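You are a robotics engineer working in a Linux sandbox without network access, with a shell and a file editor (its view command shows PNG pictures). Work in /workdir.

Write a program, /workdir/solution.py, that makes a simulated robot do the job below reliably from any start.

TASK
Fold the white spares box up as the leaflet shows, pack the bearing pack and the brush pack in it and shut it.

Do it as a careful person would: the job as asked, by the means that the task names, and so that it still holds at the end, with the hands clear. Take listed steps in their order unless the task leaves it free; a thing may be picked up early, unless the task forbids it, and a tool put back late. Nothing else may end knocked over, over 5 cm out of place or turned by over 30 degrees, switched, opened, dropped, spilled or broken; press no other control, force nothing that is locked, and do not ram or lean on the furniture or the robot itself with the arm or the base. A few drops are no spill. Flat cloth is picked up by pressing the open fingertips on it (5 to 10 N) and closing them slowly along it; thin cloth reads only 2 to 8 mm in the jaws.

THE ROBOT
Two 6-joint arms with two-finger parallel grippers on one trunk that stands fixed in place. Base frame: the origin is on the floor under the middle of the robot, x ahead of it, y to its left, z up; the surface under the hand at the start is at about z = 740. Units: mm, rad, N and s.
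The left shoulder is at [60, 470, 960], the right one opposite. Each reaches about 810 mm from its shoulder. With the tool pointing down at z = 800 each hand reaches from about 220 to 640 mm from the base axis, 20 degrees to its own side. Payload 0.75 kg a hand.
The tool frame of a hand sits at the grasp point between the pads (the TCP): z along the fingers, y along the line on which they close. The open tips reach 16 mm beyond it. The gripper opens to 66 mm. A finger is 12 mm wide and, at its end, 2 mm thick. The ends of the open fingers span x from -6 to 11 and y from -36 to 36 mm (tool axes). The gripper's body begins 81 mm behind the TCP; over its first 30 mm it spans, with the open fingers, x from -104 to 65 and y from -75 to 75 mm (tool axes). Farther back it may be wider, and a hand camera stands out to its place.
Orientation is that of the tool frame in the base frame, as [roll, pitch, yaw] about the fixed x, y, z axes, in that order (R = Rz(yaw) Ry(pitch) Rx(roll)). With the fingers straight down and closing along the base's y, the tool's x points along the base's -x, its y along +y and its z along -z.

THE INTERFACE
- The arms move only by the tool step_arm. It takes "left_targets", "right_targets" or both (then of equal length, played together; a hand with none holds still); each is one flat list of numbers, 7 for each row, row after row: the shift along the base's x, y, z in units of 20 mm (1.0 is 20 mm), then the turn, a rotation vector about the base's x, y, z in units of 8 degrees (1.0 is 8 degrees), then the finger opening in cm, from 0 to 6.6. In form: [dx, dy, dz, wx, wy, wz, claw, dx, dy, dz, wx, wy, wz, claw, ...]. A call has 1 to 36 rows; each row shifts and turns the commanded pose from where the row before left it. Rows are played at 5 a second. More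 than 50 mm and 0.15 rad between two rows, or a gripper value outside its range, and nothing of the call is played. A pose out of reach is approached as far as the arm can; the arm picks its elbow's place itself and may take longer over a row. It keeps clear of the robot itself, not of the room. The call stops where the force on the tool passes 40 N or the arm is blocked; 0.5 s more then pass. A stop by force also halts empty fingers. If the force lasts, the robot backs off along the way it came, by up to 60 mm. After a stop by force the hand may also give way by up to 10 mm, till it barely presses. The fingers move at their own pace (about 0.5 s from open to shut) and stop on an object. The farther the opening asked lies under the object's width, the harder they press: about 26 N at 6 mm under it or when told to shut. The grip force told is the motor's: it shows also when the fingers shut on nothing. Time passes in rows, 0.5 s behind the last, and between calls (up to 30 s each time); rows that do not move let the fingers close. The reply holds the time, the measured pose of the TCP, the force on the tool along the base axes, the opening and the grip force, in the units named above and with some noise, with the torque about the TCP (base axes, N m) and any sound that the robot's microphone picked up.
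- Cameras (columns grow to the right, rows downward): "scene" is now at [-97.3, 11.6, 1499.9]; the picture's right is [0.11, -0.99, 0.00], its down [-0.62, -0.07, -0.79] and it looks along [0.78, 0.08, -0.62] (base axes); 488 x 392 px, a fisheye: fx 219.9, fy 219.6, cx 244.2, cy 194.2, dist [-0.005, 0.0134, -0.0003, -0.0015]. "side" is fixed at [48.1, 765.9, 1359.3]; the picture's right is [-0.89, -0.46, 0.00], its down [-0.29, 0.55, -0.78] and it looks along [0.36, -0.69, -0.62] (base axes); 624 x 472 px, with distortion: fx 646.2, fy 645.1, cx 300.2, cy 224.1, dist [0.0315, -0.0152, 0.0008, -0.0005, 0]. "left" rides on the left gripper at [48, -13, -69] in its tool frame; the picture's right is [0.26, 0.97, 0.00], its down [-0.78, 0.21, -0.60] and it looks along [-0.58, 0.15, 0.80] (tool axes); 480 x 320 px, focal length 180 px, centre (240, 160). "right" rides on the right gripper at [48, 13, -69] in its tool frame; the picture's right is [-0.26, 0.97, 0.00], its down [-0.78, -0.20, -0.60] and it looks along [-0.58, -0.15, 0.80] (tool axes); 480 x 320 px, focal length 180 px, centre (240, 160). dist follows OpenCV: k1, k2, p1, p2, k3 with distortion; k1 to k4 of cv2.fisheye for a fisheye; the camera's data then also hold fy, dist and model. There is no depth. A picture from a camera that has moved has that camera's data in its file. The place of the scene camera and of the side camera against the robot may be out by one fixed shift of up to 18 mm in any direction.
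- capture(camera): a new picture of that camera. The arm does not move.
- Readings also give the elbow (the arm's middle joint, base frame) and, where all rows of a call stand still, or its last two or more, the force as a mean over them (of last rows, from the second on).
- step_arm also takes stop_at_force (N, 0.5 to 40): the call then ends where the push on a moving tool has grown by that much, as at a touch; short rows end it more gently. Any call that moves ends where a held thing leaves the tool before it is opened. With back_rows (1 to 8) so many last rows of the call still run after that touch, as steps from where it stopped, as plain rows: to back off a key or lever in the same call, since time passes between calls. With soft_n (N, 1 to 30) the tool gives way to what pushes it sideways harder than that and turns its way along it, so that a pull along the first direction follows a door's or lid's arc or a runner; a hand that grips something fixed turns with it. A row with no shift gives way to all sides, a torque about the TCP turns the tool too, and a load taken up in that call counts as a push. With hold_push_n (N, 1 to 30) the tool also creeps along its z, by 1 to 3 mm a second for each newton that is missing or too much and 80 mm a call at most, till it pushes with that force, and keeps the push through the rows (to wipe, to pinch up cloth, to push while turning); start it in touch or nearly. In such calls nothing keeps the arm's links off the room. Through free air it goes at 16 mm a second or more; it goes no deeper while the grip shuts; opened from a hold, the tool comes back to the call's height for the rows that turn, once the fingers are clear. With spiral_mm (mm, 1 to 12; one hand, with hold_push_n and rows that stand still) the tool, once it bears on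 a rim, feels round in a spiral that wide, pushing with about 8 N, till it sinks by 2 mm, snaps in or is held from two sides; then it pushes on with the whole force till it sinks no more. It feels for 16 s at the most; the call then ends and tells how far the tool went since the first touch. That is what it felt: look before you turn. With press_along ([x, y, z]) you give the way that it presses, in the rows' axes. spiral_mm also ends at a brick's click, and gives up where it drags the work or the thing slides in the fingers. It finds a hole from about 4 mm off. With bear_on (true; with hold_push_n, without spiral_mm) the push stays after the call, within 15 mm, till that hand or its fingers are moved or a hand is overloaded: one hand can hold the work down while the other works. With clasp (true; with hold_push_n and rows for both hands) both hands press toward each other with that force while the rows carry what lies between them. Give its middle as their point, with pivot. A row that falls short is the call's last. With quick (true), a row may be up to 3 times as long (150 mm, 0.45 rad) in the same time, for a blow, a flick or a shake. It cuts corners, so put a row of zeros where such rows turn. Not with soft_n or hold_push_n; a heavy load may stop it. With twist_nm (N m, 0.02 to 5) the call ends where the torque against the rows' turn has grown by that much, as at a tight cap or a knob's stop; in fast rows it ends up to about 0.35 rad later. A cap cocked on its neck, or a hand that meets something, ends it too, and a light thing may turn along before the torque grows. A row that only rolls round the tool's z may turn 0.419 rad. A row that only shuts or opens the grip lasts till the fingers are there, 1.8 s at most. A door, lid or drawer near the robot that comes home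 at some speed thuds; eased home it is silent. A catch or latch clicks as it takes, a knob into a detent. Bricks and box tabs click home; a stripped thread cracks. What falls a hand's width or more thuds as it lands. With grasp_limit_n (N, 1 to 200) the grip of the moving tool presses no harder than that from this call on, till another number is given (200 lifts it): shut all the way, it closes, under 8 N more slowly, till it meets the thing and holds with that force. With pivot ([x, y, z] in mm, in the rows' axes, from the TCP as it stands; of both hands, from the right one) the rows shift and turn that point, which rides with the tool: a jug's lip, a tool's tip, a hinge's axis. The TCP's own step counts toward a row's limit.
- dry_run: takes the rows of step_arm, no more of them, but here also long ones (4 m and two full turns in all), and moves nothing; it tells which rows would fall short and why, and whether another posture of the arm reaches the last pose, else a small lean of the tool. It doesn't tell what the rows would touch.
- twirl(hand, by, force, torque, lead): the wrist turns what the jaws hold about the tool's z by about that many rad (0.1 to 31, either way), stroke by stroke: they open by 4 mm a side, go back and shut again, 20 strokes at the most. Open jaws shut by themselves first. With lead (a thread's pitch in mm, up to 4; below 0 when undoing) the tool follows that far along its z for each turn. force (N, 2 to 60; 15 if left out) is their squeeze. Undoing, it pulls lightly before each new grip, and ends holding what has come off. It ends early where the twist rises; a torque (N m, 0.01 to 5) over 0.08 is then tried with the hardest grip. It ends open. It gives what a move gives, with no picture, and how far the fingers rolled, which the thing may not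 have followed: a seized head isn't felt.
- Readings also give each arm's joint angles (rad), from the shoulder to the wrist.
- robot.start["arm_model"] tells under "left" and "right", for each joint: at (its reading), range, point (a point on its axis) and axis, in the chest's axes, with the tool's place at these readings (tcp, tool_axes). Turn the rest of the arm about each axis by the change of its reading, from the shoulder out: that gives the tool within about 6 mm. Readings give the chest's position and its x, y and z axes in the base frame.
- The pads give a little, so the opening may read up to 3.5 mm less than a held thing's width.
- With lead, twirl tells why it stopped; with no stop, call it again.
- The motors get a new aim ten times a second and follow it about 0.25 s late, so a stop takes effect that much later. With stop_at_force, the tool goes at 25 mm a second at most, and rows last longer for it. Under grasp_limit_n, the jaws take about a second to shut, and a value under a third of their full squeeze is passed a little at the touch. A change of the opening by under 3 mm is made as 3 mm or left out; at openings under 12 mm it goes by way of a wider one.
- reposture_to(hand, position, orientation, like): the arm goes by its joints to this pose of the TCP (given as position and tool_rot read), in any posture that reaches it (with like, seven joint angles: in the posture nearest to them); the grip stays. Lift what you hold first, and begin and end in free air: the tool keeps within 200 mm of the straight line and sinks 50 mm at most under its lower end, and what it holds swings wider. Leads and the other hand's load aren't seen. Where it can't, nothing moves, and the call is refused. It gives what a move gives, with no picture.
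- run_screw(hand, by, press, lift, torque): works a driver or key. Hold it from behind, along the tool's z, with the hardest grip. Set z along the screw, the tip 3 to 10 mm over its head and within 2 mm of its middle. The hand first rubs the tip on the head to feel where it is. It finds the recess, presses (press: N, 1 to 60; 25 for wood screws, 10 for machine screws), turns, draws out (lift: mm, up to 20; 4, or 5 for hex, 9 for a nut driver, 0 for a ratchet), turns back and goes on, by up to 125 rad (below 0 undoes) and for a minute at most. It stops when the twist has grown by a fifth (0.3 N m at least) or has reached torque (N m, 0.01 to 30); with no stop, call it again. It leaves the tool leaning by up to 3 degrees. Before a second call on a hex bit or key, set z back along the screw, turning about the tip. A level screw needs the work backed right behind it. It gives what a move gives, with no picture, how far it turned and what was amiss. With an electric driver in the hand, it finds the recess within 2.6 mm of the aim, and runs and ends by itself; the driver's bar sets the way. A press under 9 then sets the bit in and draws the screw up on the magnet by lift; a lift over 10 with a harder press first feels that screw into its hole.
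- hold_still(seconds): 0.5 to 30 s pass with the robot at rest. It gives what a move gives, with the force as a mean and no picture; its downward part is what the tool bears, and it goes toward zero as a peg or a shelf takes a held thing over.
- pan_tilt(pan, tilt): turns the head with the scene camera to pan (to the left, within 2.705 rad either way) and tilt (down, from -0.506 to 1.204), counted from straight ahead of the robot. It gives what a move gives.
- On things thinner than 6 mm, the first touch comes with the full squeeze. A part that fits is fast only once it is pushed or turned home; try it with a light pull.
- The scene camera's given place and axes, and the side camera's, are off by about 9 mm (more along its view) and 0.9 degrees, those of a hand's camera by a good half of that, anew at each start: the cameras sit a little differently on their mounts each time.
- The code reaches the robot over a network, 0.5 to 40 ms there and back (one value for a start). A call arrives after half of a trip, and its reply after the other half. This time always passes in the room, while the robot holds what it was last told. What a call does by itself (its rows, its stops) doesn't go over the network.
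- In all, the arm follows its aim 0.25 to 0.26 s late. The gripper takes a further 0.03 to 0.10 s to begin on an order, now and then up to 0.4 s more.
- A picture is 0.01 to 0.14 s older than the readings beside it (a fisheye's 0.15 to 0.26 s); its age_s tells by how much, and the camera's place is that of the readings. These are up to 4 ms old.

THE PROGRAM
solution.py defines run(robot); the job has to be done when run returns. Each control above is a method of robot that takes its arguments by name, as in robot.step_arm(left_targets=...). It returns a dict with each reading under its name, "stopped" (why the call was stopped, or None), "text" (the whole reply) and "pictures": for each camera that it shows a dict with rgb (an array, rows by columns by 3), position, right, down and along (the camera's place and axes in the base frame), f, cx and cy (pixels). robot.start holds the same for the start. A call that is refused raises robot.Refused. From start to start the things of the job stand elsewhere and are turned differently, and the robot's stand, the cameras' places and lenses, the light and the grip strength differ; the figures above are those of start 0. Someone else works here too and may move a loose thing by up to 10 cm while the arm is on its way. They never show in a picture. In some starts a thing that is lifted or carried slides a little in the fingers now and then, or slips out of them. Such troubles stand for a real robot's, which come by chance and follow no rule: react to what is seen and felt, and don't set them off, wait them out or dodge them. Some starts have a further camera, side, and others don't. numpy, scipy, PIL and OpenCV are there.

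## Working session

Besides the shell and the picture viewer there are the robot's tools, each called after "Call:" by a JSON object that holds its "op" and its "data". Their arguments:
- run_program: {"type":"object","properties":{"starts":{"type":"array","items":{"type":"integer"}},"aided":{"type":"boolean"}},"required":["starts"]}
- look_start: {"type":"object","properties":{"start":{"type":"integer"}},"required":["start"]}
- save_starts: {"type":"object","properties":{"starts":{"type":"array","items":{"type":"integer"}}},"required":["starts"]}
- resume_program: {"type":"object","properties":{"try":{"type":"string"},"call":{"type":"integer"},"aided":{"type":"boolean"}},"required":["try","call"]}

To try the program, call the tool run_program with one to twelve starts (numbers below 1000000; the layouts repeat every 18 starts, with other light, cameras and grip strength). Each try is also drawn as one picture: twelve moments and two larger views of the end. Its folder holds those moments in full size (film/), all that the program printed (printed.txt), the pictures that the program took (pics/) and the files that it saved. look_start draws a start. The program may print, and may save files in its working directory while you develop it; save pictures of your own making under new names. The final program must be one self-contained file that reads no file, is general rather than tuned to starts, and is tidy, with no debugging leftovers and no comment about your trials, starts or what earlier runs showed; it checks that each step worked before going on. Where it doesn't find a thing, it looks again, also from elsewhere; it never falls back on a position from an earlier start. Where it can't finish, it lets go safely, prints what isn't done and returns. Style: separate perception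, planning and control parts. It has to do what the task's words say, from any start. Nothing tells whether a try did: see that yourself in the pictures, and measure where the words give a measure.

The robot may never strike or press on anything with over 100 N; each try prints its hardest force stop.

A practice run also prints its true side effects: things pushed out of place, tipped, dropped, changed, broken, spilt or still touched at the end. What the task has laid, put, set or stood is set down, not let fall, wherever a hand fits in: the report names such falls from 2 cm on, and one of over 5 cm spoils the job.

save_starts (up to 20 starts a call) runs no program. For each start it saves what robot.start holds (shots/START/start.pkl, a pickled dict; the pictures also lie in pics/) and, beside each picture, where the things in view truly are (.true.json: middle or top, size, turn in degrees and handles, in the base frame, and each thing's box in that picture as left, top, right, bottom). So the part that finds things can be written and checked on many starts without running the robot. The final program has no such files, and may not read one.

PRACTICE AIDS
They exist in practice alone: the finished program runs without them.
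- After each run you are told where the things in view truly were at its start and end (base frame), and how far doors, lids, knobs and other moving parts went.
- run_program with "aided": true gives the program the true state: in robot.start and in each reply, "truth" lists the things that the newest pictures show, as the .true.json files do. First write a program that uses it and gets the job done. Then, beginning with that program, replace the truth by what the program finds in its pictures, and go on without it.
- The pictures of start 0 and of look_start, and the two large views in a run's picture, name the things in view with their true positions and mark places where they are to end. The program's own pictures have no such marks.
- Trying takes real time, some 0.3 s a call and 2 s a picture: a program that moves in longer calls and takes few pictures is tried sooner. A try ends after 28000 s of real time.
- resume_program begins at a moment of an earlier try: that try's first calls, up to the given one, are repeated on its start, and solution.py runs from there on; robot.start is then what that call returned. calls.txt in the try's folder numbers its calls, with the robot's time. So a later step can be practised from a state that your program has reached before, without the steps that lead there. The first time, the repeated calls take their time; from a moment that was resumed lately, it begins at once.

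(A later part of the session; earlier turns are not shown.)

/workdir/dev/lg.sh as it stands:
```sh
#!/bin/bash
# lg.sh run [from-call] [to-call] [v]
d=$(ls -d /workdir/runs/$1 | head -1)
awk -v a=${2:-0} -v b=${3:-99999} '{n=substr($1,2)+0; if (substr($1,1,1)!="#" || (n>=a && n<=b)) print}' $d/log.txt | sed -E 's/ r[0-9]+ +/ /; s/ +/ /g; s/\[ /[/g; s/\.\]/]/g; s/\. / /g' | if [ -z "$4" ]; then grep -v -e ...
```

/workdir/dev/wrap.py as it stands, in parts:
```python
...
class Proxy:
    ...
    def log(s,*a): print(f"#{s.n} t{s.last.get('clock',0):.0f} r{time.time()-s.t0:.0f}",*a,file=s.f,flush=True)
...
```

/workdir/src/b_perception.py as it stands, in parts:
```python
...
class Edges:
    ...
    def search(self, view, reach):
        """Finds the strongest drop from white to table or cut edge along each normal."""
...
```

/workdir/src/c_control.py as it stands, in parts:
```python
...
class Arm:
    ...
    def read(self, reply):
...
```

```bash
cd /workdir && n=$(grep -n "CHECKPOINT fold_front" runs/054_start121/log.txt | head -1); echo $n; c=$(echo $n | sed -E 's/.*call ([0-9]+).*/\1/'); bash dev/lg.sh 054_start121 $c 450 v | grep -v " fit " | sed -E 's/ (L|R|LB|RB)=[0-9-]+( |$)/ /g; s/ (L|R|LB|RB)=[0-9-]+( |$)/ /g' | cut -c1-230
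```

```text
389:#320 t626 r814 CHECKPOINT fold_front call 320
#320 t626 CHECKPOINT fold_front call 320
#320 t626 -- work 
#321 t627 CHECKPOINT clear_packs call 321
#322 t633 free l tip[-104 373.2 243.9] lag[-0.6 1 1.5] F[4 -2 1] w65.9 | 
#323 t633 >> locate_pack bearing pack cpu0.1 -> (319.5,-376.6,740.0,1.7) (403.0,27.6,741.5,-0.1) err [-5.9 1.4 1.5 0.6] I=23/23 L=85/85 LF=88/89 LB=88/90 R=84/84 RF=88/88 RB=89/91
#324 t633 >> locate_pack brush pack cpu0.1 -> (460.9,-376.5,740.0,-1.1) (403.0,27.6,741.5,-0.1) err [-5.9 1.4 1.5 0.6] I=23/23 L=85/85 LF=88/89 LB=88/90 R=84/84 RF=88/88 RB=89/91
#324 t633 -- shift_box 
#325 t636 free l tip[-81.7 0.2 111.1] lag[2.3 0.2 1.1] F[-4 5 -0] w41.4 | 
#326 t636 >> confirm left cpu0.1 (404.4,29.8,741.5,-0.4) err [-4.4 3.6 1.5 0.3] I=23/23 L=85/85 LF=88/89 LB=88/90 R=84/84 RF=88/88 RB=89/91
#327 t638 free l tip[-84.1 1 30.4] lag[-0.2 1 0.4] F[-0 -2 1] w41.4 | 
#328 t639 TOUCH l tip[-81.6 -0.2 29.2] lag[-0.1 -0.2 -0.8] F[-4 5 1] w2.1 | I=23 LF=89 T=1 RF=88 
#329 t640 TOUCH l tip[-99.9 -18.8 31.3] lag[-0.5 -1.1 0.3] F[-2 7 1] w2.1 | I=23 LF=89 T=1 RF=88 
#330 t642 TOUCH l tip[-99.8 -19.8 31.3] lag[-0.4 -2.1 1.3] F[-1 4 2] w34.1 | I=23 LF=89 T=1 RF=88 
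#331 t643 free l tip[-100.9 -19.8 107.9] lag[-1.5 -2.1 -2.1] F[-2 -0 -3] w34.1 | 
#332 t647 free l tip[-88.1 387.8 243 ] lag[0.9 0.7 0.6] F[4 -1 2] w34.1 | 
#333 t650 free r tip[-84 -72.9 188.6] lag[-1.3 -0.8 -4.2] F[-1 -4 1] w65.9 | 
#334 t650 >> look cpu0.3 (385.8,9.7,741.5,-0.3) err [-5.6 4.1 1.5 0.7] I=25/23 L=85/85 LF=88/89 LB=90/90 R=84/84 RF=88/88 RB=90/91
#335 t653 free r tip[-84.9 -412.3 243.2] lag[-1.4 -2.1 0.8] F[4 3 1] w65.9 | 
#336 t657 free l tip[-86 63.2 109.3] lag[-0.5 0.2 -0.3] F[-3 4 1] w46.1 | 
#337 t657 >> confirm left cpu0.1 (387.3,12.0,741.5,0.1) err [-4.1 6.4 1.5 1.1] I=25/23 L=85/85 LF=88/89 LB=90/90 R=84/84 RF=88/88 RB=90/91
#338 t658 free l tip[-85.5 41 61 ] lag[-0 1.2 1.3] F[-2 3 1] w46.1 | 
#339 t659 free l tip[-85.9 24.5 28.3] lag[-0.4 -0.5 0.3] F[-3 4 1] w46.1 | 
#340 t661 TOUCH l tip[-82 23.5 28.3] lag[-0.5 -1.5 0.3] F[-4 6 2] w2.1 | I=23 LF=89 T=1 RF=88 
#341 t662 TOUCH l tip[-81.5 23.4 27.8] lag[-0 -1.6 -0.2] F[-5 4 17] w1.9 | I=23 LF=89 T=1 RF=88 
#342 t664 free r tip[43.7 -188.9 116.1] lag[1.7 0.8 0.3] F[-4 -2 1] w65.9 | 
#343 t664 >> confirm right cpu0.1 (386.6,9.8,741.5,-0.6) err [-5 4.4 1.5 0.5] I=25/23 L=85/90 LF=88/89 LB=90/90 R=84/84 RF=88/88 RB=90/91
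#344 t666 free r tip[40 -187.8 54.7] lag[-2 1.9 -0.2] F[1 0 1] w65.9 | 
#345 t666 free r tip[42 -188.2 35.1] lag[-0 1.5 0.3] F[-4 -1 2] w65.9 | 
#346 t667 free r tip[43.6 -177.5 30.8] lag[1.6 -0.8 -0 ] F[-3 -2 2] w65.9 | 
#347 t672 TOUCH r tip[46.2 -61.1 65.7] lag[4.2 -4.8 1.2] F[-5 -7 2] w65.9 | I=24 LF=89 F=74 T=2 RF=88 
#349 t679 TOUCH r tip[41.8 -102.3 65.1] lag[-0.2 0 0.6] F[5 3 -2] w65.9 | I=24 LF=89 F=41 T=2 RF=88 
#350 t682 free r tip[40.4 -147.9 135.1] lag[-1.6 -0.6 0.6] F[4 3 -2] w65.9 | 
#351 t684 free r tip[41.9 -217 72 ] lag[-0.1 0.2 -0.2] F[1 0 1] w47.8 | 
#352 t685 free r tip[43.1 -175.5 51.5] lag[1.1 -1.2 0.8] F[-3 -2 2] w47.8 | 
#353 t691 TOUCH r tip[43.9 -65.6 67.9] lag[1.9 1.5 3.4] F[0 -2 -0] w56.5 | I=42 LF=90 F=90 T=11 RF=91 
#354 t693 TOUCH r tip[44.3 -62.4 46.5] lag[2.3 0.4 -0.1] F[-3 -3 3] w50.2 | I=93 LF=90 F=90 T=14 RF=90 
#355 t694 TOUCH r tip[44.1 -65 34.4] lag[2.1 3.3 2.6] F[-3 -0 13] w37.3 | I=118 LF=90 F=90 T=20 RF=90 
#356 t696 TOUCH r tip[40.5 -67.9 22.1] lag[-1.5 4.7 -4 ] F[0 -0 5] w30.4 | I=117 LF=90 F=90 T=37 RF=90 
#357 t698 TOUCH r tip[35.9 -72.4 21 ] lag[-6.1 4.6 -7 ] F[6 11 -3] w26.6 | I=121 LF=90 F=90 T=37 RF=90 
#358 t699 TOUCH r tip[35.9 -73.2 22.9] lag[-6.1 3.8 -5.1] F[4 9 0] w19.4 | I=124 LF=90 F=90 T=39 RF=90 
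#359 t701 TOUCH r tip[37.2 -75.8 23.2] lag[-4.8 2.4 -2.8] F[4 7 -2] w12.6 | I=124 LF=90 F=90 T=49 RF=90 
#360 t704 TOUCH r tip[37.8 -76.4 24.3] lag[-4.2 1.8 -1.7] F[3 6 -2] w10.2 | I=122 B=1 LF=90 F=90 T=55 RF=90 
#361 t705 TOUCH l tip[-80.2 25.9 23.2] lag[0.9 -0.4 -4.8] F[-2 4 -0] w30.1 | I=121 LF=90 F=90 T=57 RF=90 
#362 t707 free l tip[-80.1 23.7 108.7] lag[1.4 -1.3 0.7] F[-0 -0 -4] w30.1 | 
#363 t709 free l tip[-109.1 25.8 133 ] lag[0.9 -4.2 3 ] F[1 -4 -1] w0.0 | 
#364 t711 free l tip[-69.4 -40.9 84.1] lag[-1.4 4.1 -3.9] F[-2 6 0] w0.0 | 
#365 t712 free l tip[-63.3 -73.3 78.5] lag[-0.1 2 0.6] F[-2 7 0] w0.0 | 
#366 t713 TOUCH r tip[41.5 -77.9 26.4] lag[-0.5 0.3 0.4] F[3 3 -2] w8.6 | I=120 LF=90 F=90 T=60 RF=90 
#367 t714 free l tip[-58.8 -77.1 69.5] lag[-0.2 -0.6 0.4] F[-2 8 2] w0.0 | 
#368 t716 TOUCH l tip[-56.5 -79.2 59 ] lag[-2.3 -1.5 -1.5] F[-6 9 14] w0.0 | I=119 B=-2 LF=90 F=90 T=61 RF=90 LW=1 
#369 t718 TOUCH l tip[-55.7 -79.9 58.8] lag[-2 -2 -0.7] F[-4 5 22] w0.0 | I=118 B=-2 LF=90 F=90 T=61 RF=90 LW=1 
#370 t720 TOUCH l tip[-55.5 -80.4 58.3] lag[-2.3 -2.4 -0.3] F[-5 10 26] w0.0 | I=114 B=-2 LF=90 F=90 T=65 RF=90 LW=1 
#371 t721 TOUCH r tip[43.5 -79.9 27.3] lag[1.5 -1.7 1.3] F[-0 -1 -6] w8.3 | I=114 B=-2 LF=90 F=90 T=66 RF=90 LW=1 
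#372 t723 TOUCH r tip[43.6 -79.9 27.5] lag[1.6 -1.7 1.5] F[-0 -1 -5] w9.0 | I=110 B=-2 LF=90 F=90 T=70 RF=90 LW=1 
#373 t724 !! stopped in row 1 (left hand): the force on the tool passed its limit at 40 N (the readings are from after the stop); the commanded pose is now the measured one
#373 t724 TOUCH r tip[42.9 -79.2 27.7] lag[0 0 0] F[-3 -4 1] w13.8 | I=106 LF=90 F=90 T=65 RF=90 LW=1 STOPPED
#373 t724 FAIL in work : a move was stopped
#373 t724 -- let_go 
#374 t726 TOUCH l tip[-52.1 -78.4 58.7] lag[1.2 -0.5 0.1] F[4 -9 4] w0.0 r tip[43.1 -79.5 28.5] lag[0.2 -0.3 0.8] F[-2 -2 2] w13.3 | I=109 LF=90 F=90 T=64 RF=90 LW=1 
#375 t727 TOUCH l tip[-52.1 -78.3 58.7] lag[1.2 -0.4 0.1] F[4 -8 3] w0.0 | I=110 LF=90 F=90 T=64 RF=90 LW=1 
#376 t728 free l tip[-80 -71.8 147.5] lag[-4.6 0.1 -8.2] F[-0 0 -3] w0.0 | 
#377 t732 free l tip[-93.3 388.4 240.9] lag[-2.7 -0.9 -1.5] F[3 -1 1] w0.0 | 
#378 t734 TOUCH r tip[43.6 -78.2 28 ] lag[0.6 1 0.4] F[3 4 1] w27.8 | I=99 LF=89 F=88 T=52 RF=89 LW=1 
#379 t735 free r tip[41.5 -82.1 121.5] lag[-1.7 -3.3 -6.5] F[0 -1 -2] w27.8 | 
#380 t738 !! heard: thud
#380 t738 free r tip[-80.2 -411.6 242.2] lag[2.2 -1 -0.2] F[5 1 2] w27.0 | 
#381 t741 free r tip[-68.1 -103.8 213.1] lag[-1.3 -0.2 -3.5] F[-3 -5 -1] w65.9 | 
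#383 t755 free r tip[-83.9 -409.2 244.7] lag[-1.5 1.4 2.2] F[4 1 1] w65.9 | 
#385 t774 free r tip[-56.9 -110 261.8] lag[-0.9 -0 1.2] F[3 3 2] w65.9 | 
#387 t793 free r tip[11.1 -104.1 238.9] lag[1 -1.2 -3.6] F[-3 -2 -3] w65.9 | 
#388 t798 free l tip[-88.7 82.7 190.9] lag[-1 1.1 0.7] F[-6 9 -1] w65.9 | 
#389 t798 >> look cpu63.4 (319.3,-296.6,741.5,-16.7) err [1.1 6.6 1.5 1.2] F=57/52 T=0/38 I=98/72 L=80/85 LF=88/88 LB=85/89 R=82/84 RF=88/88 RB=91/90
#390 t828 free l tip[-219.8 662.8 240.9] lag[-1.1 1.2 -1.6] F[6 -0 2] w65.9 | 
#391 t829 free r tip[-70.1 -78.4 236.8] lag[2.1 -0.3 2 ] F[3 1 2] w65.9 | 
#393 t837 free r tip[4.4 -99 240.7] lag[-1.4 0.5 -1.8] F[-3 -1 -2] w65.9 | 
#394 t842 free l tip[-87.7 107.8 211.5] lag[0.1 2.1 1.7] F[-4 8 -1] w65.9 | 
#395 t842 >> look cpu17.7 (320.0,-302.5,741.5,-15.8) err [1.8 0.7 1.5 2.1] F=60/52 T=0/38 I=96/72 L=80/85 LF=88/88 LB=81/89 R=79/84 RF=88/88 RB=88/90
#395 t842 -- work 
#396 t854 CHECKPOINT clear_packs call 396
#397 t859 free l tip[-208 668.5 239.9] lag[1.9 -2.2 -2.5] F[5 -0 0] w65.9 | 
#399 t863 free r tip[38.7 13.1 237.6] lag[0.8 -0.1 -0.9] F[-3 -3 -1] w65.9 | 
#401 t864 free r tip[-2 156.6 239.8] lag[0.9 -1 1.4] F[-2 -5 -2] w65.9 | 
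#403 t866 free r tip[-44.5 301.2 242.1] lag[-0.9 -0.8 3.6] F[-2 -10 -2] w65.9 | 
#404 t866 FAIL in locate_pack bearing pack : the bearing pack isn't to be seen
#404 t866 FAIL in clear_packs : the bearing pack isn't to be seen
#404 t866 FAIL in work : the bearing pack isn't to be seen
#404 t866 -- let_go 
#405 t868 TOUCH l tip[-210.8 670.5 241.4] lag[-0.8 -0.1 -1.1] F[4 -0 0] w65.9 r tip[-44.9 302 240.5] lag[-1.3 0.1 2 ] F[-1 -5 -2] w65.9 | I=72 B=2 LF=88 F=52 T=38 RF=88 LW=1 D=2 
#406 t872 free r tip[6.7 -97 242.4] lag[-0.6 2.3 -0 ] F[3 3 1] w65.9 | 
#407 t874 free r tip[-73.6 -74.4 235.4] lag[0.8 0.2 -0 ] F[1 2 2] w65.9 | 
#408 t874 >> look cpu6.0 (318.7,-302.2,741.5,-16.0) err [0.5 1 1.5 1.8] F=59/52 T=0/38 I=90/72 L=82/85 LF=88/88 LB=79/89 R=76/84 RF=88/88 RB=86/90
#409 t880 free r tip[-74.3 -75.3 236.6] lag[-0.6 0.3 0.5] F[4 2 2] w65.9 | 
#411 t888 free r tip[9.4 -98.4 237.6] lag[-1.6 0 -4.9] F[-3 -2 -2] w65.9 | 
#412 t892 free l tip[-88.3 109.3 213.6] lag[-0.2 3.7 2.6] F[-5 8 -1] w65.9 | 
#413 t892 >> look cpu18.2 (316.9,-303.8,741.5,-16.1) err [-1.3 -0.6 1.5 1.8] F=62/52 T=0/38 I=94/72 L=81/85 LF=88/88 LB=77/89 R=77/84 RF=88/88 RB=86/90
#413 t892 -- work 
#414 t906 CHECKPOINT clear_packs call 414
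#415 t910 free l tip[-208.9 669.3 242.6] lag[2 -2.3 0.1] F[4 -1 1] w65.9 | 
#417 t914 free r tip[41 14.7 237.5] lag[0.6 -0.8 -0.9] F[-3 -3 -2] w65.9 | 
#419 t916 free r tip[-2.5 158.1 240.1] lag[-1.4 -1.6 1.7] F[-2 -5 -1] w65.9 | 
#421 t918 free r tip[-41.8 303.1 241.3] lag[0.8 -0.7 2.8] F[-2 -9 -3] w65.9 | 
#422 t918 FAIL in locate_pack bearing pack : the bearing pack isn't to be seen
#422 t918 FAIL in clear_packs : the bearing pack isn't to be seen
#422 t918 FAIL in work : the bearing pack isn't to be seen
#422 t918 -- let_go 
#423 t919 TOUCH l tip[-211.4 671.4 241.8] lag[-0.6 -0.3 -0.7] F[5 -0 -1] w65.9 r tip[-41.7 304.6 239.8] lag[0.9 0.8 1.3] F[-2 -8 -3] w65.9 | I=72 B=2 LF=88 F=52 T=38 RF=88 LW=1 D=2 
#424 t923 free r tip[11.1 -95.5 243.3] lag[0.7 1.7 0.9] F[3 3 1] w65.9 | 
#425 t925 free r tip[-72.7 -74 236 ] lag[1 0.4 0.1] F[2 2 2] w65.9 | 
#427 t933 free r tip[9.1 -97.1 239.2] lag[-0.9 0.9 -3.3] F[-3 -1 -0] w65.9 | 
#428 t937 free l tip[-90.5 105.7 210.6] lag[-2.3 -1.4 -0.3] F[-6 8 -1] w65.9 | 
#429 t937 >> look cpu17.3 (317.3,-303.2,741.5,-15.9) err [-0.9 0 1.5 2 ] F=61/52 T=0/38 I=95/72 L=81/85 LF=88/88 LB=76/89 R=77/84 RF=88/88 RB=86/90
#430 t953 free l tip[-208.6 670.1 241.4] lag[0.4 -1.4 -1 ] F[4 -0 0] w65.9 | 
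#431 t955 free r tip[-72 -75.7 236.7] lag[1.8 -1.3 1 ] F[1 1 2] w65.9 | 
#433 t962 free r tip[6.4 -97.2 241.9] lag[-2.8 1.2 -0.6] F[-2 -2 -2] w65.9 | 
#435 t972 free l tip[-63 111.9 221.4] lag[-0.1 2.6 1.8] F[-6 8 -2] w65.9 | 
#436 t972 >> look cpu17.4 (317.2,-304.1,741.5,-16.1) err [-1 -0.9 1.5 1.8] F=61/52 T=0/38 I=93/72 L=83/85 LF=88/88 LB=77/89 R=75/84 RF=88/88 RB=83/90
#436 t972 -- work 
#437 t985 CHECKPOINT clear_packs call 437
#439 t996 free l tip[-212 672.7 240.9] lag[-0.4 0.9 -1.6] F[4 -1 0] w65.9 | 
#441 t1000 free r tip[40.6 16 236.5] lag[0.6 0.2 -2 ] F[-3 -2 1] w65.9 | 
#443 t1001 free r tip[-2 159.5 239 ] lag[-0.5 -0.5 0.6] F[-2 -4 -2] w65.9 | 
#445 t1004 free r tip[-44.6 302.9 241.3] lag[-1.5 -1.2 2.8] F[-2 -4 -1] w65.9 | 
#446 t1004 FAIL in locate_pack bearing pack : the bearing pack isn't to be seen
#446 t1004 FAIL in clear_packs : the bearing pack isn't to be seen
#446 t1004 FAIL in work : the bearing pack isn't to be seen
#446 t1004 -- let_go 
#447 t1004 TOUCH l tip[-214.5 673.3 240.2] lag[-2.9 1.6 -2.3] F[2 -1 0] w65.9 r tip[-44.1 305.3 240.4] lag[-0.9 1.3 1.9] F[-2 -10 -4] w65.9 | I=72 B=2 LF=88 F=52 T=38 RF=88 LW=1 D=2 
#448 t1009 free r tip[10.4 -95.4 243.6] lag[0.4 1.5 1.2] F[4 3 1] w65.9 | 
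#449 t1011 free r tip[-72 -75.2 235.6] lag[1.5 -0.8 -0.5] F[2 2 2] w65.9 | 
#450 t1011 >> look cpu5.7 (317.1,-303.8,741.5,-16.3) err [-1.1 -0.6 1.5 1.6] F=61/52 T=0/38 I=89/72 L=84/85 LF=88/88 LB=75/89 R=74/84 RF=88/88 RB=81/90
```

```bash
cd /workdir && cat > tmp/t13.py <<'E'
import re,glob,sys,numpy as np
for run in sorted(sum([glob.glob(f'/workdir/runs/{p}_*') for p in sys.argv[1:]],[])):
    L=open(run+'/log.txt').read().split('\n'); out=[]; on=False; mx=0
    for l in L:
        if 'CHECKPOINT' in l and 'fold_front' in l: on=True
        if 'CHECKPOINT' in l and 'lid flap' in l: break
        if not on: continue
        if 'click' in l: out.append('*')
        if 'stopped' in l and '!!' in l: out.append('STOP')
        if '>> look' in l and out: out.append('\n      |')
        m=re.search(r'TOUCH +(.) tip\[(.*?)\] lag\[(.*?)\] F\[(.*?)\] w([\d.]+)',l)
        if not m: continue
        h=m[1]; tip=np.array(m[2].split(),float); F=np.array(m[4].split(),float); w=float(m[5]); T=re.search(r' T=(\d+)',l); T=T[1] if T else '-'
        if h=='l' and tip[1]<-60 and tip[2]>45: out.append(f"L{np.linalg.norm(F):.0f}:{T}")
        elif h=='r' and w<14 and tip[2]<35: out.append(f"r{w:.0f}:{T}")
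    print(run.split('/')[-1][:3],run.split('start')[-1],' '.join(out).rstrip('\n |'))
E
python tmp/t13.py 050 051 054
```

```text
050 18 r13:51 r10:57 r9:60 L20:61 L27:62 L30:68 r8:68 r9:69 r13:70 r9:64 L20:65 L25:68 * L30:80 L29:80
050 25 r12:48 r9:59 L19:60 L27:61 L32:61 r8:62 r8:62 r12:69 r8:63 L18:63 L26:64 L33:66 r8:67 r8:68 r12:70 r8:64 L20:64 L24:65 L32:66 r8:68 r8:69 r12:70 L27:70 
      | 
      | r9:60 r9:60 r9:60 L17:61 L23:70 * L31:81 L28:81
050 26 r11:51 L20:59 L27:60 L33:61 r8:61 r8:62 r12:70 r9:63 L15:63 L21:65 * L31:80 L24:80
050 27 STOP r12:49 r10:57 L20:59 L25:60 L32:61 r8:61 r8:61 r12:70 r8:63 L16:64 L24:66 * L31:80 L26:80 STOP L2:80 L1:80 L4:80
050 29 r13:47 r8:59 L20:60 L26:61 L32:65 r9:68 r9:72 * r13:83 L25:85
050 34 r12:50 r10:57 L19:60 L27:60 L32:61 r8:61 r8:62 r13:70 r8:63 L17:64 L23:65 L30:68 r9:70 r9:74 * r13:83 L27:84
050 37 L21:49 L23:54 L29:60 r9:61 r9:62 r13:69 r9:64 L20:64 L24:66 L29:72 r9:74 r9:75 * r13:84 L25:85
050 39 r12:50 L17:57 L25:60 L31:61 r8:61 r8:62 r12:69 r9:62 L18:63 L25:65 L30:68 r9:70 r9:72 * r13:83 L28:86
050 49 r11:52 r8:59 L21:60 L27:61 L32:62 r9:65 r9:67 r13:70 r8:62 L18:62 L23:63 L29:66 r9:68 r9:69 * r13:84 L27:84
050 53 r9:58 L19:60 L26:61 L29:68 r8:70 * r9:80 L29:80
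051 25 r12:51 r9:59 L19:61 L26:61 L29:67 r8:74 * r9:80 L26:80 L27:85
051 26 r13:47 r9:59 L20:60 L26:62 L29:68 r8:69 r9:75 * r13:85 L21:90 L27:91
051 27 L18:49 L25:54 L30:60 r9:61 r9:62 r13:70 r8:60 L18:61 L25:61 L30:62 r8:63 r8:64 r13:70 r8:63 L20:64 L28:66 L32:67 r9:68 r9:69 * r13:82 L23:85 L27:86
051 40 L21:47 L23:51 L32:61 r8:60 r9:62 r14:72 STOP L2:64 L1:64 
      | 
      | r2:37 r2:37 
      | r8:60 r8:60 r8:60 L18:63 L25:65 L30:72 r8:77 * r9:80 L25:80 L25:82
051 41 
051 42 STOP STOP STOP r12:50 r10:55 r8:59 L17:60 L23:61 L28:63 r9:65 r9:67 r13:70 r9:63 r8:62 r8:62 r11:59 r9:60 L19:62 L24:64 L30:68 r8:73 r9:74 * r13:87 L21:90 L27:90
051 46 STOP STOP r11:52 r9:58 r8:59 L17:60 L24:61 L30:61 r8:62 r8:62 r12:69 r8:65 L17:65 L22:66 L28:67 r9:69 r9:71 * r13:87 L22:90 L26:90
051 48 r10:56 L20:60 L27:60 L34:61 r8:62 r8:63 r13:69 r8:64 L21:64 L27:65 L32:67 r9:69 r9:71 * r13:87 L26:91 L28:91
051 53 r11:54 L18:60 L26:61 L31:61 r8:63 r9:64 r13:69 r8:60 L8:60 L18:60 L28:60 r8:61 r8:61 r13:58 r8:60 L19:61 L27:63 L30:67 r9:71 r9:77 * r13:87 L27:90 L27:90
051 55 STOP STOP r13:48 r10:55 r8:59 L20:60 L26:61 L32:62 r8:62 r8:63 r12:69 r9:64 L20:65 L23:67 * L31:81 L24:81 L24:82
054 110 STOP L21:43 L26:45 L31:61 r9:63 r9:66 STOP L1:62 L1:61 
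      | 
      | r8:59 r8:60 r8:60 L22:62 L29:63 L34:65 r8:67 r8:68 * r13:90 L24:93 L29:94
054 114 r14:46 r9:57 L17:60 L23:61 L28:64 r9:66 r9:69 * r12:86 L21:90 L25:90
054 120 STOP STOP r14:45 r12:49 L20:57 L26:61 * L34:81 L29:81 L28:89
054 121 r13:49 r10:55 r9:60 L18:61 L23:61 L28:65 r8:66 r9:70 STOP r14:65 L11:64 L9:64
054 122 r12:50 r9:58 L14:60 L21:64 * L27:81 L24:81 L24:82
054 123 r11:53 L17:59 L25:60 L30:61 r9:61 r9:62 r13:70 r8:63 L19:63 L24:64 L30:65 r9:66 r9:67 r13:70 r9:61 L17:64 L24:65 L29:69 r9:74 r9:80 * r12:84 L23:90 L27:90
054 124 r9:59 L19:60 L25:61 L31:64 r9:68 r9:76 * r12:84 L22:91 L26:91
054 125 STOP r13:50 r11:54 r9:60 L19:61 L25:62 L27:70 r8:73 * r9:80 L26:80 L28:85
```

```bash
cd /workdir && ls && wc -l src/*.py && cat src/e_job.py
```

```text
dev
old
pics
runs
shots
solution.py
src
start0
tmp
  143 src/a_geometry.py
  146 src/a_model.py
  393 src/b_perception.py
  219 src/c_control.py
  515 src/d_planning.py
  490 src/e_job.py
 1906 total


# ------------------------------------------------------------------------------------------------
# The job: looking, acting and checking, step by step
# ------------------------------------------------------------------------------------------------

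HEAD_PAN, HEAD_TILT = 0.15, 0.85
# For each look at the flat blank: the distance, the tool's lean, swing and roll, and the spot on the blank.
CALIBRATION_LOOKS = ((350, 5, 0, 60, 30), (260, 12, 0, 50, 60), (220, 30, 20, -60, -60), (220, 30, -20, -10, 100),
                     (210, 5, 15, 40, -100), (210, 35, 0, 80, 0), (190, 10, -15, 10, -80))
PACK_PLACES = {"bearing pack": -16.0, "brush pack": 39.0}
LOCKED_FOLDS = {"front wall": 90, "wall top": 87, "inner wall": 92, "left side": 90, "right side": 89,
                "left front ear": 90, "right front ear": 90}
NIP_TILTS = (-2.8, -1.8, -3.8, -2.8, -1.0, -4.6)
TRIES = 6


class Job:
    def __init__(self, robot):
        self.robot = robot
        self.hands = Hands(robot)
        self.planner = Planner(self.hands)
        self.box = None
        self.locked = {}
        self.trail = 3.0
        self.scene_pose = None

    # Moving

    def perform(self, moves, frame=None):
        """Plays a manoeuvre, given in this frame or else in the box's, and checks it move by move."""
        for move in moves:
            if move.when and not move.when(self.hands):
                continue
            placed = {side: [point.placed(self.box.pose if frame is None else frame) for point in path]
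                      for side, path in move.paths.items()}
            options = {"grasp_limit_n": move.squeeze} if move.squeeze else None
            for count in range(TRIES):
                if self.hands.move(move.free, options, **placed):
                    break
                if not (move.sliding and self.hands.lost_hold and count < TRIES - 1):
                    raise Failure("a move was stopped")
            for side in placed:
                arm = self.hands[side]
                if move.exact:
                    arm.settle_aim(0.8)
                    self.hands.close_in(side)
                if move.lag and arm.lag > move.lag:
                    raise Failure(f"the {side} hand met something")
                if move.width and not move.width[0] <= arm.width <= move.width[1]:
                    raise Failure(f"the {side} hand doesn't hold what it should")
                if move.trim:
                    arm.trim_push()
                if move.confirm:
                    self.confirm(side)
            if move.wait:
                self.hands.wait(move.wait)

    def go_to_rest(self, *sides):
        for side in sorted(sides, key=lambda side: -tip_of(self.hands[side].target)[2]):
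            if np.linalg.norm(step_between(self.hands[side].target, RESTS[side].pose)) > 3:
                self.perform(rest(side), np.eye(4))

    def draw_back(self, side):
        """Opens the jaws where they hold something, and takes the hand to its rest by the first way that is free."""
        arm = self.hands[side]
        if tip_of(arm.pose)[2] < TABLE_Z + 230:
            self.hands.move(False, **{side: Waypoint(grip=min(arm.width + 16, 66) if arm.width > 0.5 else 0, rows=3)})
            arm.restart()
            along, home = arm.pose[:3, 2], unit((SHOULDERS[side] - arm.pose[:3, 3]) * [1, 1, 0])
            for way in (unit(Z - along) * 100, -along * 80, Z * 70, Z * 40 + home * 60):
                point = shifted(Waypoint(arm.pose), way)
                if arm.joints_for(point.pose, arm.q) is not None and self.hands.move(**{side: point}):
                    break
        self.go_to_rest(side)

    def let_go(self):
        """Takes the pressure off and draws the hands back, the upper one first."""
        self.hands.move(False, **{side: Waypoint(push=np.zeros(3), rows=2) for side in SIDES})
        for side in 2 * sorted(SIDES, key=lambda side: -tip_of(self.hands[side].pose)[2]):
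            with contextlib.suppress(Failure):
                self.draw_back(side)

    def try_to(self, action):
        """Runs an action; where it fails, lets go and gives the reason."""
        try:
            action()
        except Failure as failure:
            self.let_go()
            return failure
        return None

    # Looking

    def view(self, camera):
        picture = self.robot.capture(camera=camera)["pictures"][camera]
        pose = self.scene_pose
        if camera != "scene":
            pose = true_camera_pose(camera, self.hands[camera].q, self.hands[camera].calibration)
        view = View(picture, pose, self.planner.table)
        if self.scene_pose is None:
            return view
        view.balance_on(self.box)
        for side in SIDES:
            blocks = hand_blocks(side, self.hands[side].width)
            view.blank_out(apply(self.hands[side].pose, block_points(blocks[5:] if side == camera else blocks)))
        return view

    def view_from(self, choices, targets):
        """A view of the targets from the best of these (side, tool pose) that a hand gets to, and that hand."""
        for side, pose in itertools.islice(self.planner.good_viewpoints(choices, self.box, targets), 0, 15, 5):
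            self.go_to_rest(other(side))
            moves = [by(side, Waypoint(pose, 66, by_joints=True), free=True)]
            if self.try_to(lambda: self.perform(moves, np.eye(4))) is None:
                return self.view(side), side
        raise Failure("no hand gets a view of the box")

    def find_blank(self):
        """Looks for the flat blank with the head, turning it further if need be."""
        start = Box(flat_pose(420, 100, 0, TABLE_Z))
        for pan in (HEAD_PAN, HEAD_PAN + 0.5, HEAD_PAN - 0.5):
            self.robot.pan_tilt(pan=pan, tilt=HEAD_TILT)
            view = self.view("scene")
            self.box, match = find_box(view, start, np.radians(np.arange(-180, 180, 4)))
            if match > 0.45:
                self.planner.table = Table(view, self.box)
                return
        raise Failure("the flat box isn't to be seen")

    def sight_blank(self, side, look, first, doubt):
        """Shows the blank to a hand's camera; gives the sighting, or None if the blank doesn't fit."""
        distance, lean, swing, roll, spot = look
        sign = 1 if side == "left" else -1
        foci = [apply(self.box.pose, (x, spot + 40 * sign + y, 0))
                for x in (-90, -40, 10) for y in range(-160, 161, 40)]
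        choices = [(side, pose) for focus in foci
                   for pose in self.planner.viewpoints(side, [distance], [lean], [roll * sign], focus, swing * sign)]
        try:
            view, box = self.view_from(choices, self.box.rim_points())[0], self.box
        except Failure:
            return None
        if first:
            box = find_box(view, box, yaw_of(box.pose) + np.radians(np.arange(-15, 16, 3)))[0]
        fit = Fit([view], box, 1e-3, {}, 14 if first else 8)
        if not fit.good(doubt):
            return None
        return side, self.hands[side].q.copy(), inverse(box.pose) @ view.pose, fit.camera_information()

    def calibrate_arms(self, doubt):
        """Learns where the hands truly are from looks at the flat blank; tells if it lay still."""
        self.find_blank()
        before, sightings = self.box.pose, []
        for side in SIDES:
            for look in CALIBRATION_LOOKS:
                sighting = self.sight_blank(side, look, all(seen[0] != side for seen in sightings), doubt)
                if sighting:
                    sightings.append(sighting)
                    pose, calibrations, misses = calibrate(
                        sightings, self.box.pose, {name: self.hands[name].calibration for name in SIDES})
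                    self.box = Box(pose)
                    for name in SIDES:
                        self.hands[name].calibration = calibrations[name]
            self.go_to_rest(side)
        known = self.box
        self.find_blank()
        moved = np.linalg.norm(step_between(before, self.box.pose) * [1, 1, 1, 100, 100, 100]) > 12
        if moved or any(sum(seen[0] == side for seen in sightings) < 4 for side in SIDES) or misses.max() > 12:
            return False
        view = self.view("scene")
        view.pose = nudged(view.pose, np.r_[known.pose[:3, 3] - self.box.pose[:3, 3], 0, 0, 0])
        self.box = known
        Fit([view], known, 1e-3, {}, 6)
        self.scene_pose = view.pose
        view.balance_on(known)
        self.planner.table = Table(view, known)
        return True

    def get_bearings(self):
        self.hands.move(**{side: RESTS[side].changed(grip=66) for side in SIDES})
        if not any(self.calibrate_arms(doubt) for doubt in (0.4, 0.55, 0.7)):
            raise Failure("the hands' cameras can't make out the flat box")

    def close_view(self, names, sides=SIDES, distances=(250, 320)):
        """A view of the box from one of these hands, with the named panels well in it, and that hand."""
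        everything = self.box.rim_points()
        special = self.box.rim_points(names) if names else everything
        targets = np.vstack([everything[::3], special[np.linspace(0, len(special) - 1, 200).astype(int)]])
        choices = [(side, pose) for side in sides for pose in self.planner.viewpoints(
            side, distances, (0, 12, 24, 36), range(-180, 180, 20), targets.mean(0))]
        return self.view_from(choices, targets)

    def fit_box(self, views, unsure, place_spread):
        """Fits the box to the views; unsure gives a range for each fold that may lie anywhere in it.

        Gives the fit, and how clearly the least clear of those folds is seen.
        """
        spreads = {**dict.fromkeys(self.loose_folds(), 2.5), **dict.fromkeys(unsure, 4.0)}
        box, lead = self.box, np.inf
        for _ in range(2):
            box = before = Box(Fit(views, box, place_spread, spreads, 0.4 * len(views)).box.pose, box.angles)
            if unsure:
                angles, lead = best_folds(views, box, unsure)
                box = box.folded(angles)
            if all(abs(box.angles[name] - before.angles[name]) < 10 for name in unsure):
                break
        return Fit(views, box, 4, spreads, 0.4 * len(views)), lead

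    def loose_folds(self):
        return [name for name, angle in self.box.angles.items() if angle and name not in self.locked]

    def look(self, unsure=None, thorough=False):
        """Brings the box's place and folds up to date; searches the table if it isn't where it was."""
        unsure = {name: limits for name, limits in (unsure or {}).items() if name not in self.locked}
        for attempt in range(3):
            if attempt:
                self.go_to_rest(*SIDES)
                view = self.view("scene")
                self.box = find_box(view, self.box, yaw_of(self.box.pose) + np.radians(np.arange(-48, 49, 4)))[0]
                self.box = Box(self.fit_box([view], unsure, 8)[0].box.pose, self.box.angles)
            view, side = self.close_view(list(unsure), distances=(250 + 40 * attempt, 320 + 40 * attempt))
            fit, lead = self.fit_box([view], unsure, 12)
            if fit.agreeing > fit.opposing and (thorough or lead < 20 or not fit.good()):
                self.box = Box(fit.box.pose, self.box.angles)
                fit, lead = self.fit_box([view, self.close_view(list(unsure), [other(side)])[0]], unsure, 5)
            if fit.good(0.4 + 0.15 * attempt):
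                self.box = fit.box
                return
        raise Failure("the box can't be made out")

    def confirm(self, side):
        """Checks from a hovering hand that the box is still in its place, and corrects that place."""
        view, spreads = self.view(side), dict.fromkeys(self.loose_folds(), 1.5)
        camera = view.pose
        for place_spread in (2.5, 6):
            view.pose = camera
            fit = Fit([view], self.box, place_spread, spreads, 0.7)
            if fit.good() or place_spread < 6 and fit.opposing <= max(15, 1.5 * fit.agreeing):
                break
        else:
            raise Failure("the box isn't where it was")
        if fit.good() and self.hands[side].grip > 20:
            spot = np.r_[tip_of(self.hands[side].pose)[:2], TABLE_Z]
            self.box = Box(fit.seen_from(view, camera, spot), self.box.angles)

    def locate_pack(self, name):
        """A pack's rough pose, from the head or else from the right hand flown over the table."""
        table = self.planner.table
        bounds = (table.near - 60, table.right - 20), (760, 450)
        self.go_to_rest(*SIDES)
        pose = find_pack(self.view("scene"), name, *bounds, 3.0)
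        for y in (-300, -150, 0):
            if pose is None:
                self.perform([by("right", aim((360, y, 980), slanted(X, 12), X, grip=66, by_joints=True), free=True)],
                             np.eye(4))
                pose = find_pack(self.view("right"), name, *bounds, 2.0)
        if pose is None:
            raise Failure(f"the {name} isn't to be seen")
        return pose

    # Placing the box

    def raised_sides(self):
        """The x of each side wall that stands up."""
        return [PANELS[name].hinge[0] for name in ("left side", "right side") if self.box.angles[name] > 70]

    def shift_box(self, goal):
        """Carries the box toward a pose, or drags it and learns how far it trails the fingertips."""
        spots, manoeuvre = [(x, y) for x in self.raised_sides() for y in (0, 35, -35)], carry_box
        way = unit(goal[:3, 3] - self.box.pose[:3, 3] + 1e-3 * X)
        if not spots:
            spots, manoeuvre = [(0, 40), (0, -40), (-40, 60), (40, 60), (-40, -60), (40, -60)], slide_blank
            goal = nudged(goal, np.r_[self.trail * way, 0, 0, 0])
        for share in (1, 0.5):
            motion = nudged(np.eye(4), share * step_between(np.eye(4), inverse(self.box.pose) @ goal))
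            moves = self.planner.choose((manoeuvre(side, spot, flip, motion) for spot in spots
                                         for side in SIDES for flip in (1, -1)), self.box.pose, 3)
            if moves:
                break
        else:
            raise Failure("the box is out of reach")
        self.go_to_rest(other(next(iter(moves[0].paths))))
        failure = self.try_to(lambda: self.perform(moves))
        expected = self.box.pose if failure else self.box.pose @ motion
        self.box = Box(expected, self.box.angles)
        self.look()
        if manoeuvre is slide_blank and not failure:
            self.trail = np.clip((expected[:3, 3] - self.box.pose[:3, 3]) @ way, 0, 20)

    def work(self, variants, wish, needs=()):
        """Does one of the manoeuvres, after bringing the box to where that is possible."""
        for _ in range(TRIES):
            moves = self.planner.stands_well(self.box, needs) and self.planner.choose(variants, self.box.pose)
            if moves:
                self.go_to_rest(other(next(iter(moves[0].paths))))
                return self.perform(moves)
            yaw_deg = np.degrees(yaw_of(self.box.pose))
            goal = None if self.raised_sides() else self.planner.station(variants, self.box, wish, needs, [yaw_deg])
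            if goal is None:
                goal = self.planner.station(variants, self.box, wish, needs, [0, 10, -10, 20, -20, 30, -30])
            if goal is None:
                raise Failure("there is no place on the table where the hands can do it")
            self.clear_packs()
            self.shift_box(goal)
        raise Failure("the box doesn't get to its place")

    def achieve(self, what, done, attempt, unsure):
        """Repeats an attempt till a look shows that it has worked."""
        trouble = "it didn't stay"
        for count in range(TRIES):
            if done():
                return
            trouble = self.try_to(lambda: attempt(count)) or trouble
            self.look(unsure)
            if unsure and not done():
                self.look(unsure, thorough=True)
        if not done():
            raise Failure(f"{what}: {trouble}")

    # The steps

    def lift(self, name, wish, top_deg=45, least_deg=12):
        flap = FLAPS[name]
        edge = flap.place(15 - flap.depth, 0)[:2]

        def attempt(count):
            top = top_deg - self.box.angles[name] / 2
            self.work([lift_flap(flap, flip, NIP_TILTS[count], top) for flip in self.flips(flap)], wish, [edge])
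            self.box = self.box.folded({name: top_deg / 2})

        self.achieve(f"the {name} doesn't lift", lambda: self.box.angles[name] > least_deg, attempt, {name: (0, 51)})

    @staticmethod
    def flips(flap):
        return (-1, 1) if flap.inward[0] < 0 else (1, -1)

    def fold(self, name, wish, wanted_deg, slack_deg):
        flap, top = FLAPS[name], wanted_deg / CREASE_KEEPS

        def attempt(count):
            nonlocal top
            now = self.box.angles[name]
            if now > wanted_deg / 2:
                top = min(top + (wanted_deg - now - 3) / CREASE_KEEPS, flap.limit_deg)
            self.work([fold_flap(flap, flip, now, top) for flip in self.flips(flap)], wish)
            ears = {ear: -7 for ear, panel in PANELS.items() if panel.parent == name}
            self.box = self.box.folded({name: wanted_deg, **ears})

        self.lift(name, wish)
        self.achieve(f"the {name} doesn't stay up", lambda: self.box.angles[name] > wanted_deg - slack_deg,
                     attempt, {name: (0, 111)})

    def fold_ear(self, name, wish, wanted_deg):
        def attempt(count):
            flips = (1, -1) if "front" in name else (-1, 1)
            top = wanted_deg / CREASE_KEEPS + 4 * count
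            self.work([turn_ear(name, flip, self.box.angles[name], top) for flip in flips], wish)
            self.box = self.box.folded({name: wanted_deg})

        self.achieve(f"the {name} doesn't stay in", lambda: self.box.angles[name] > wanted_deg - 8,
                     attempt, {name: (-51, 111)})

    def fold_front(self):
        def attempt(count):
            self.hands.clicked = False
            try:
                self.work([close_front(self.box.angles)], (400, 25))
            finally:
                if self.hands.clicked:
                    self.locked = LOCKED_FOLDS
                    self.box = self.box.folded(LOCKED_FOLDS)

        self.achieve("the front wall doesn't lock", lambda: self.locked, attempt,
                     {"front wall": (0, 92), "inner wall": (8, 112)})

    def fold_back_wall(self):
        def attempt(count):
            self.work([raise_back_wall(self.box.angles)], (385, -30))
            self.box = self.box.folded({"back wall": 41, "lid": 4})

        self.achieve("the back wall doesn't come up", lambda: self.box.angles["back wall"] > 30,
                     attempt, {"back wall": (0, 66), "lid": (-9, 45)})

    def fold_box(self):
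        for side in SIDES:
            self.fold(f"{side} side", (400, 85), 86, 10)
        self.lift("inner wall", (400, -30), 52, 20)
        for side in SIDES:
            self.fold_ear(f"{side} front ear", (400, -30), 89)
        for side in SIDES:
            self.fold_ear(f"{side} back ear", (400, 30), 92)
        self.fold_front()
        self.fold("lid flap", (392, -130), 69, 7)
        for side in SIDES:
            self.fold(f"{side} lid wing", (392, -130), 93, 4)
        self.fold_back_wall()

    def carry_pack(self, name, pose, goals, height):
        """Follows a pack with the right hand's camera till it lies under the hand, then moves it to a goal."""
        for _ in range(TRIES):
            hold, goal = self.planner.pack_hold(name, pose, goals, height)
            self.perform(hover_over(pose, hold), np.eye(4))
            seen = find_pack(self.view("right"), name, pose[:2, 3] - 170, pose[:2, 3] + 170, 1.0, pose[2, 3])
            if seen is None:
                raise Failure(f"the {name} isn't where it was")
            step, pose = step_between(pose, turned_like(seen, pose)), turned_like(seen, pose)
            if np.linalg.norm(step[:3]) < 14 and abs(step[5]) < 0.2:
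                try:
                    return self.perform(move_pack(name, pose, goal, hold, height), np.eye(4))
                except Failure:
                    self.put_back(name, pose, hold, height)
                    raise
        raise Failure(f"the {name} doesn't lie still")

    def put_back(self, name, pose, hold, height):
        """Sets a pack that is still in the jaws down where it came from."""
        arm, (least, most) = self.hands["right"], holding(name)
        if arm.grip < least < arm.width < most:
            up = shifted(Waypoint(arm.pose), max(TABLE_Z + height + 7 - tip_of(arm.pose)[2], 0) * Z)
            self.perform(set_pack(name, [up], pose, hold, height), np.eye(4))

    def clear_packs(self):
        """Lays the packs aside where they would be in the way of the folding."""
        table = self.planner.table
        if self.box.angles["back wall"] > 30:
            return
        aside = max(table.right + 80, -370)
        places = [flat_pose(x, aside, yaw, TABLE_Z)
                  for x in np.arange(max(table.near + 70, 320), 610, 35) for yaw in (0, -0.4, 0.4)]
        for _ in range(2 * TRIES):
            poses = {name: self.locate_pack(name) for name in PACK_SIZES}
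            waiting = [name for name in poses if poses[name][1, 3] > aside + 45]
            if not waiting:
                return
            name = min(waiting, key=lambda name: poses[name][0, 3])
            pose, (second,) = poses.pop(name), poses.values()
            free = [place for place in places if np.linalg.norm(place[:2, 3] - second[:2, 3]) > 120]
            self.try_to(lambda: self.carry_pack(name, pose, free, LOW_CARRY))
        raise Failure("the packs can't be laid aside")

    def is_packed(self, name):
        """Whether a pack lies on the box's floor; where it is at the box, a hand looks closer."""
        pose, middle = self.locate_pack(name), self.box.pose[:2, 3]
        if np.linalg.norm(pose[:2, 3] - middle) < 130:
            closer = find_pack(self.close_view(["floor"])[0], name, middle - 130, middle + 130, 1.5, TABLE_Z + BOARD)
            pose = pose if closer is None else closer
        corners = apply(inverse(self.box.pose) @ pose, cuboid_corners(PACK_SIZES[name]))
        return np.abs(corners[:, :2]).max() < 70

    def pack(self, name):
        def attempt(count):
            pose = self.locate_pack(name)
            goal = self.box.pose @ flat_pose(0, PACK_PLACES[name], 0, BOARD)
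            self.carry_pack(name, pose, [goal], HIGH_CARRY)

        self.achieve(f"the {name} doesn't get into the box", lambda: self.is_packed(name), attempt, {})

    def lid_angle(self):
        return self.box.angles["back wall"] + self.box.angles["lid"]

    def shut(self):
        def attempt(count):
            if self.lid_angle() > 160:
                self.work([press_lid(side, flip) for side in SIDES for flip in (1, -1)], (385, -30))
            else:
                self.work([shut_lid(self.box.angles)], (385, -30))
            self.box = self.box.folded({"back wall": 88, "lid": 93, "lid flap": 88})

        self.achieve("the lid doesn't stay shut", lambda: self.lid_angle() > 169, attempt,
                     {"back wall": (36, 92), "lid": (-4, 96)})

    def stages(self):
        return [("finding the box", self.get_bearings), ("laying the packs aside", self.clear_packs),
                ("folding the box", self.fold_box),
                *((f"packing the {name}", lambda name=name: self.pack(name)) for name in PACK_SIZES),
                ("shutting the box", self.shut), ("drawing the hands back", lambda: self.go_to_rest(*SIDES))]

    def do_all(self):
        stages = self.stages()
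        for index, (_, stage) in enumerate(stages):
            try:
                stage()
            except (Failure, self.robot.Refused) as failure:
                print(f"Not done: {', '.join(name for name, _ in stages[index:])} ({failure}).")
                self.let_go()
                return
        print("The box is folded, packed and shut.")


def run(robot):
    Job(robot).do_all()
```

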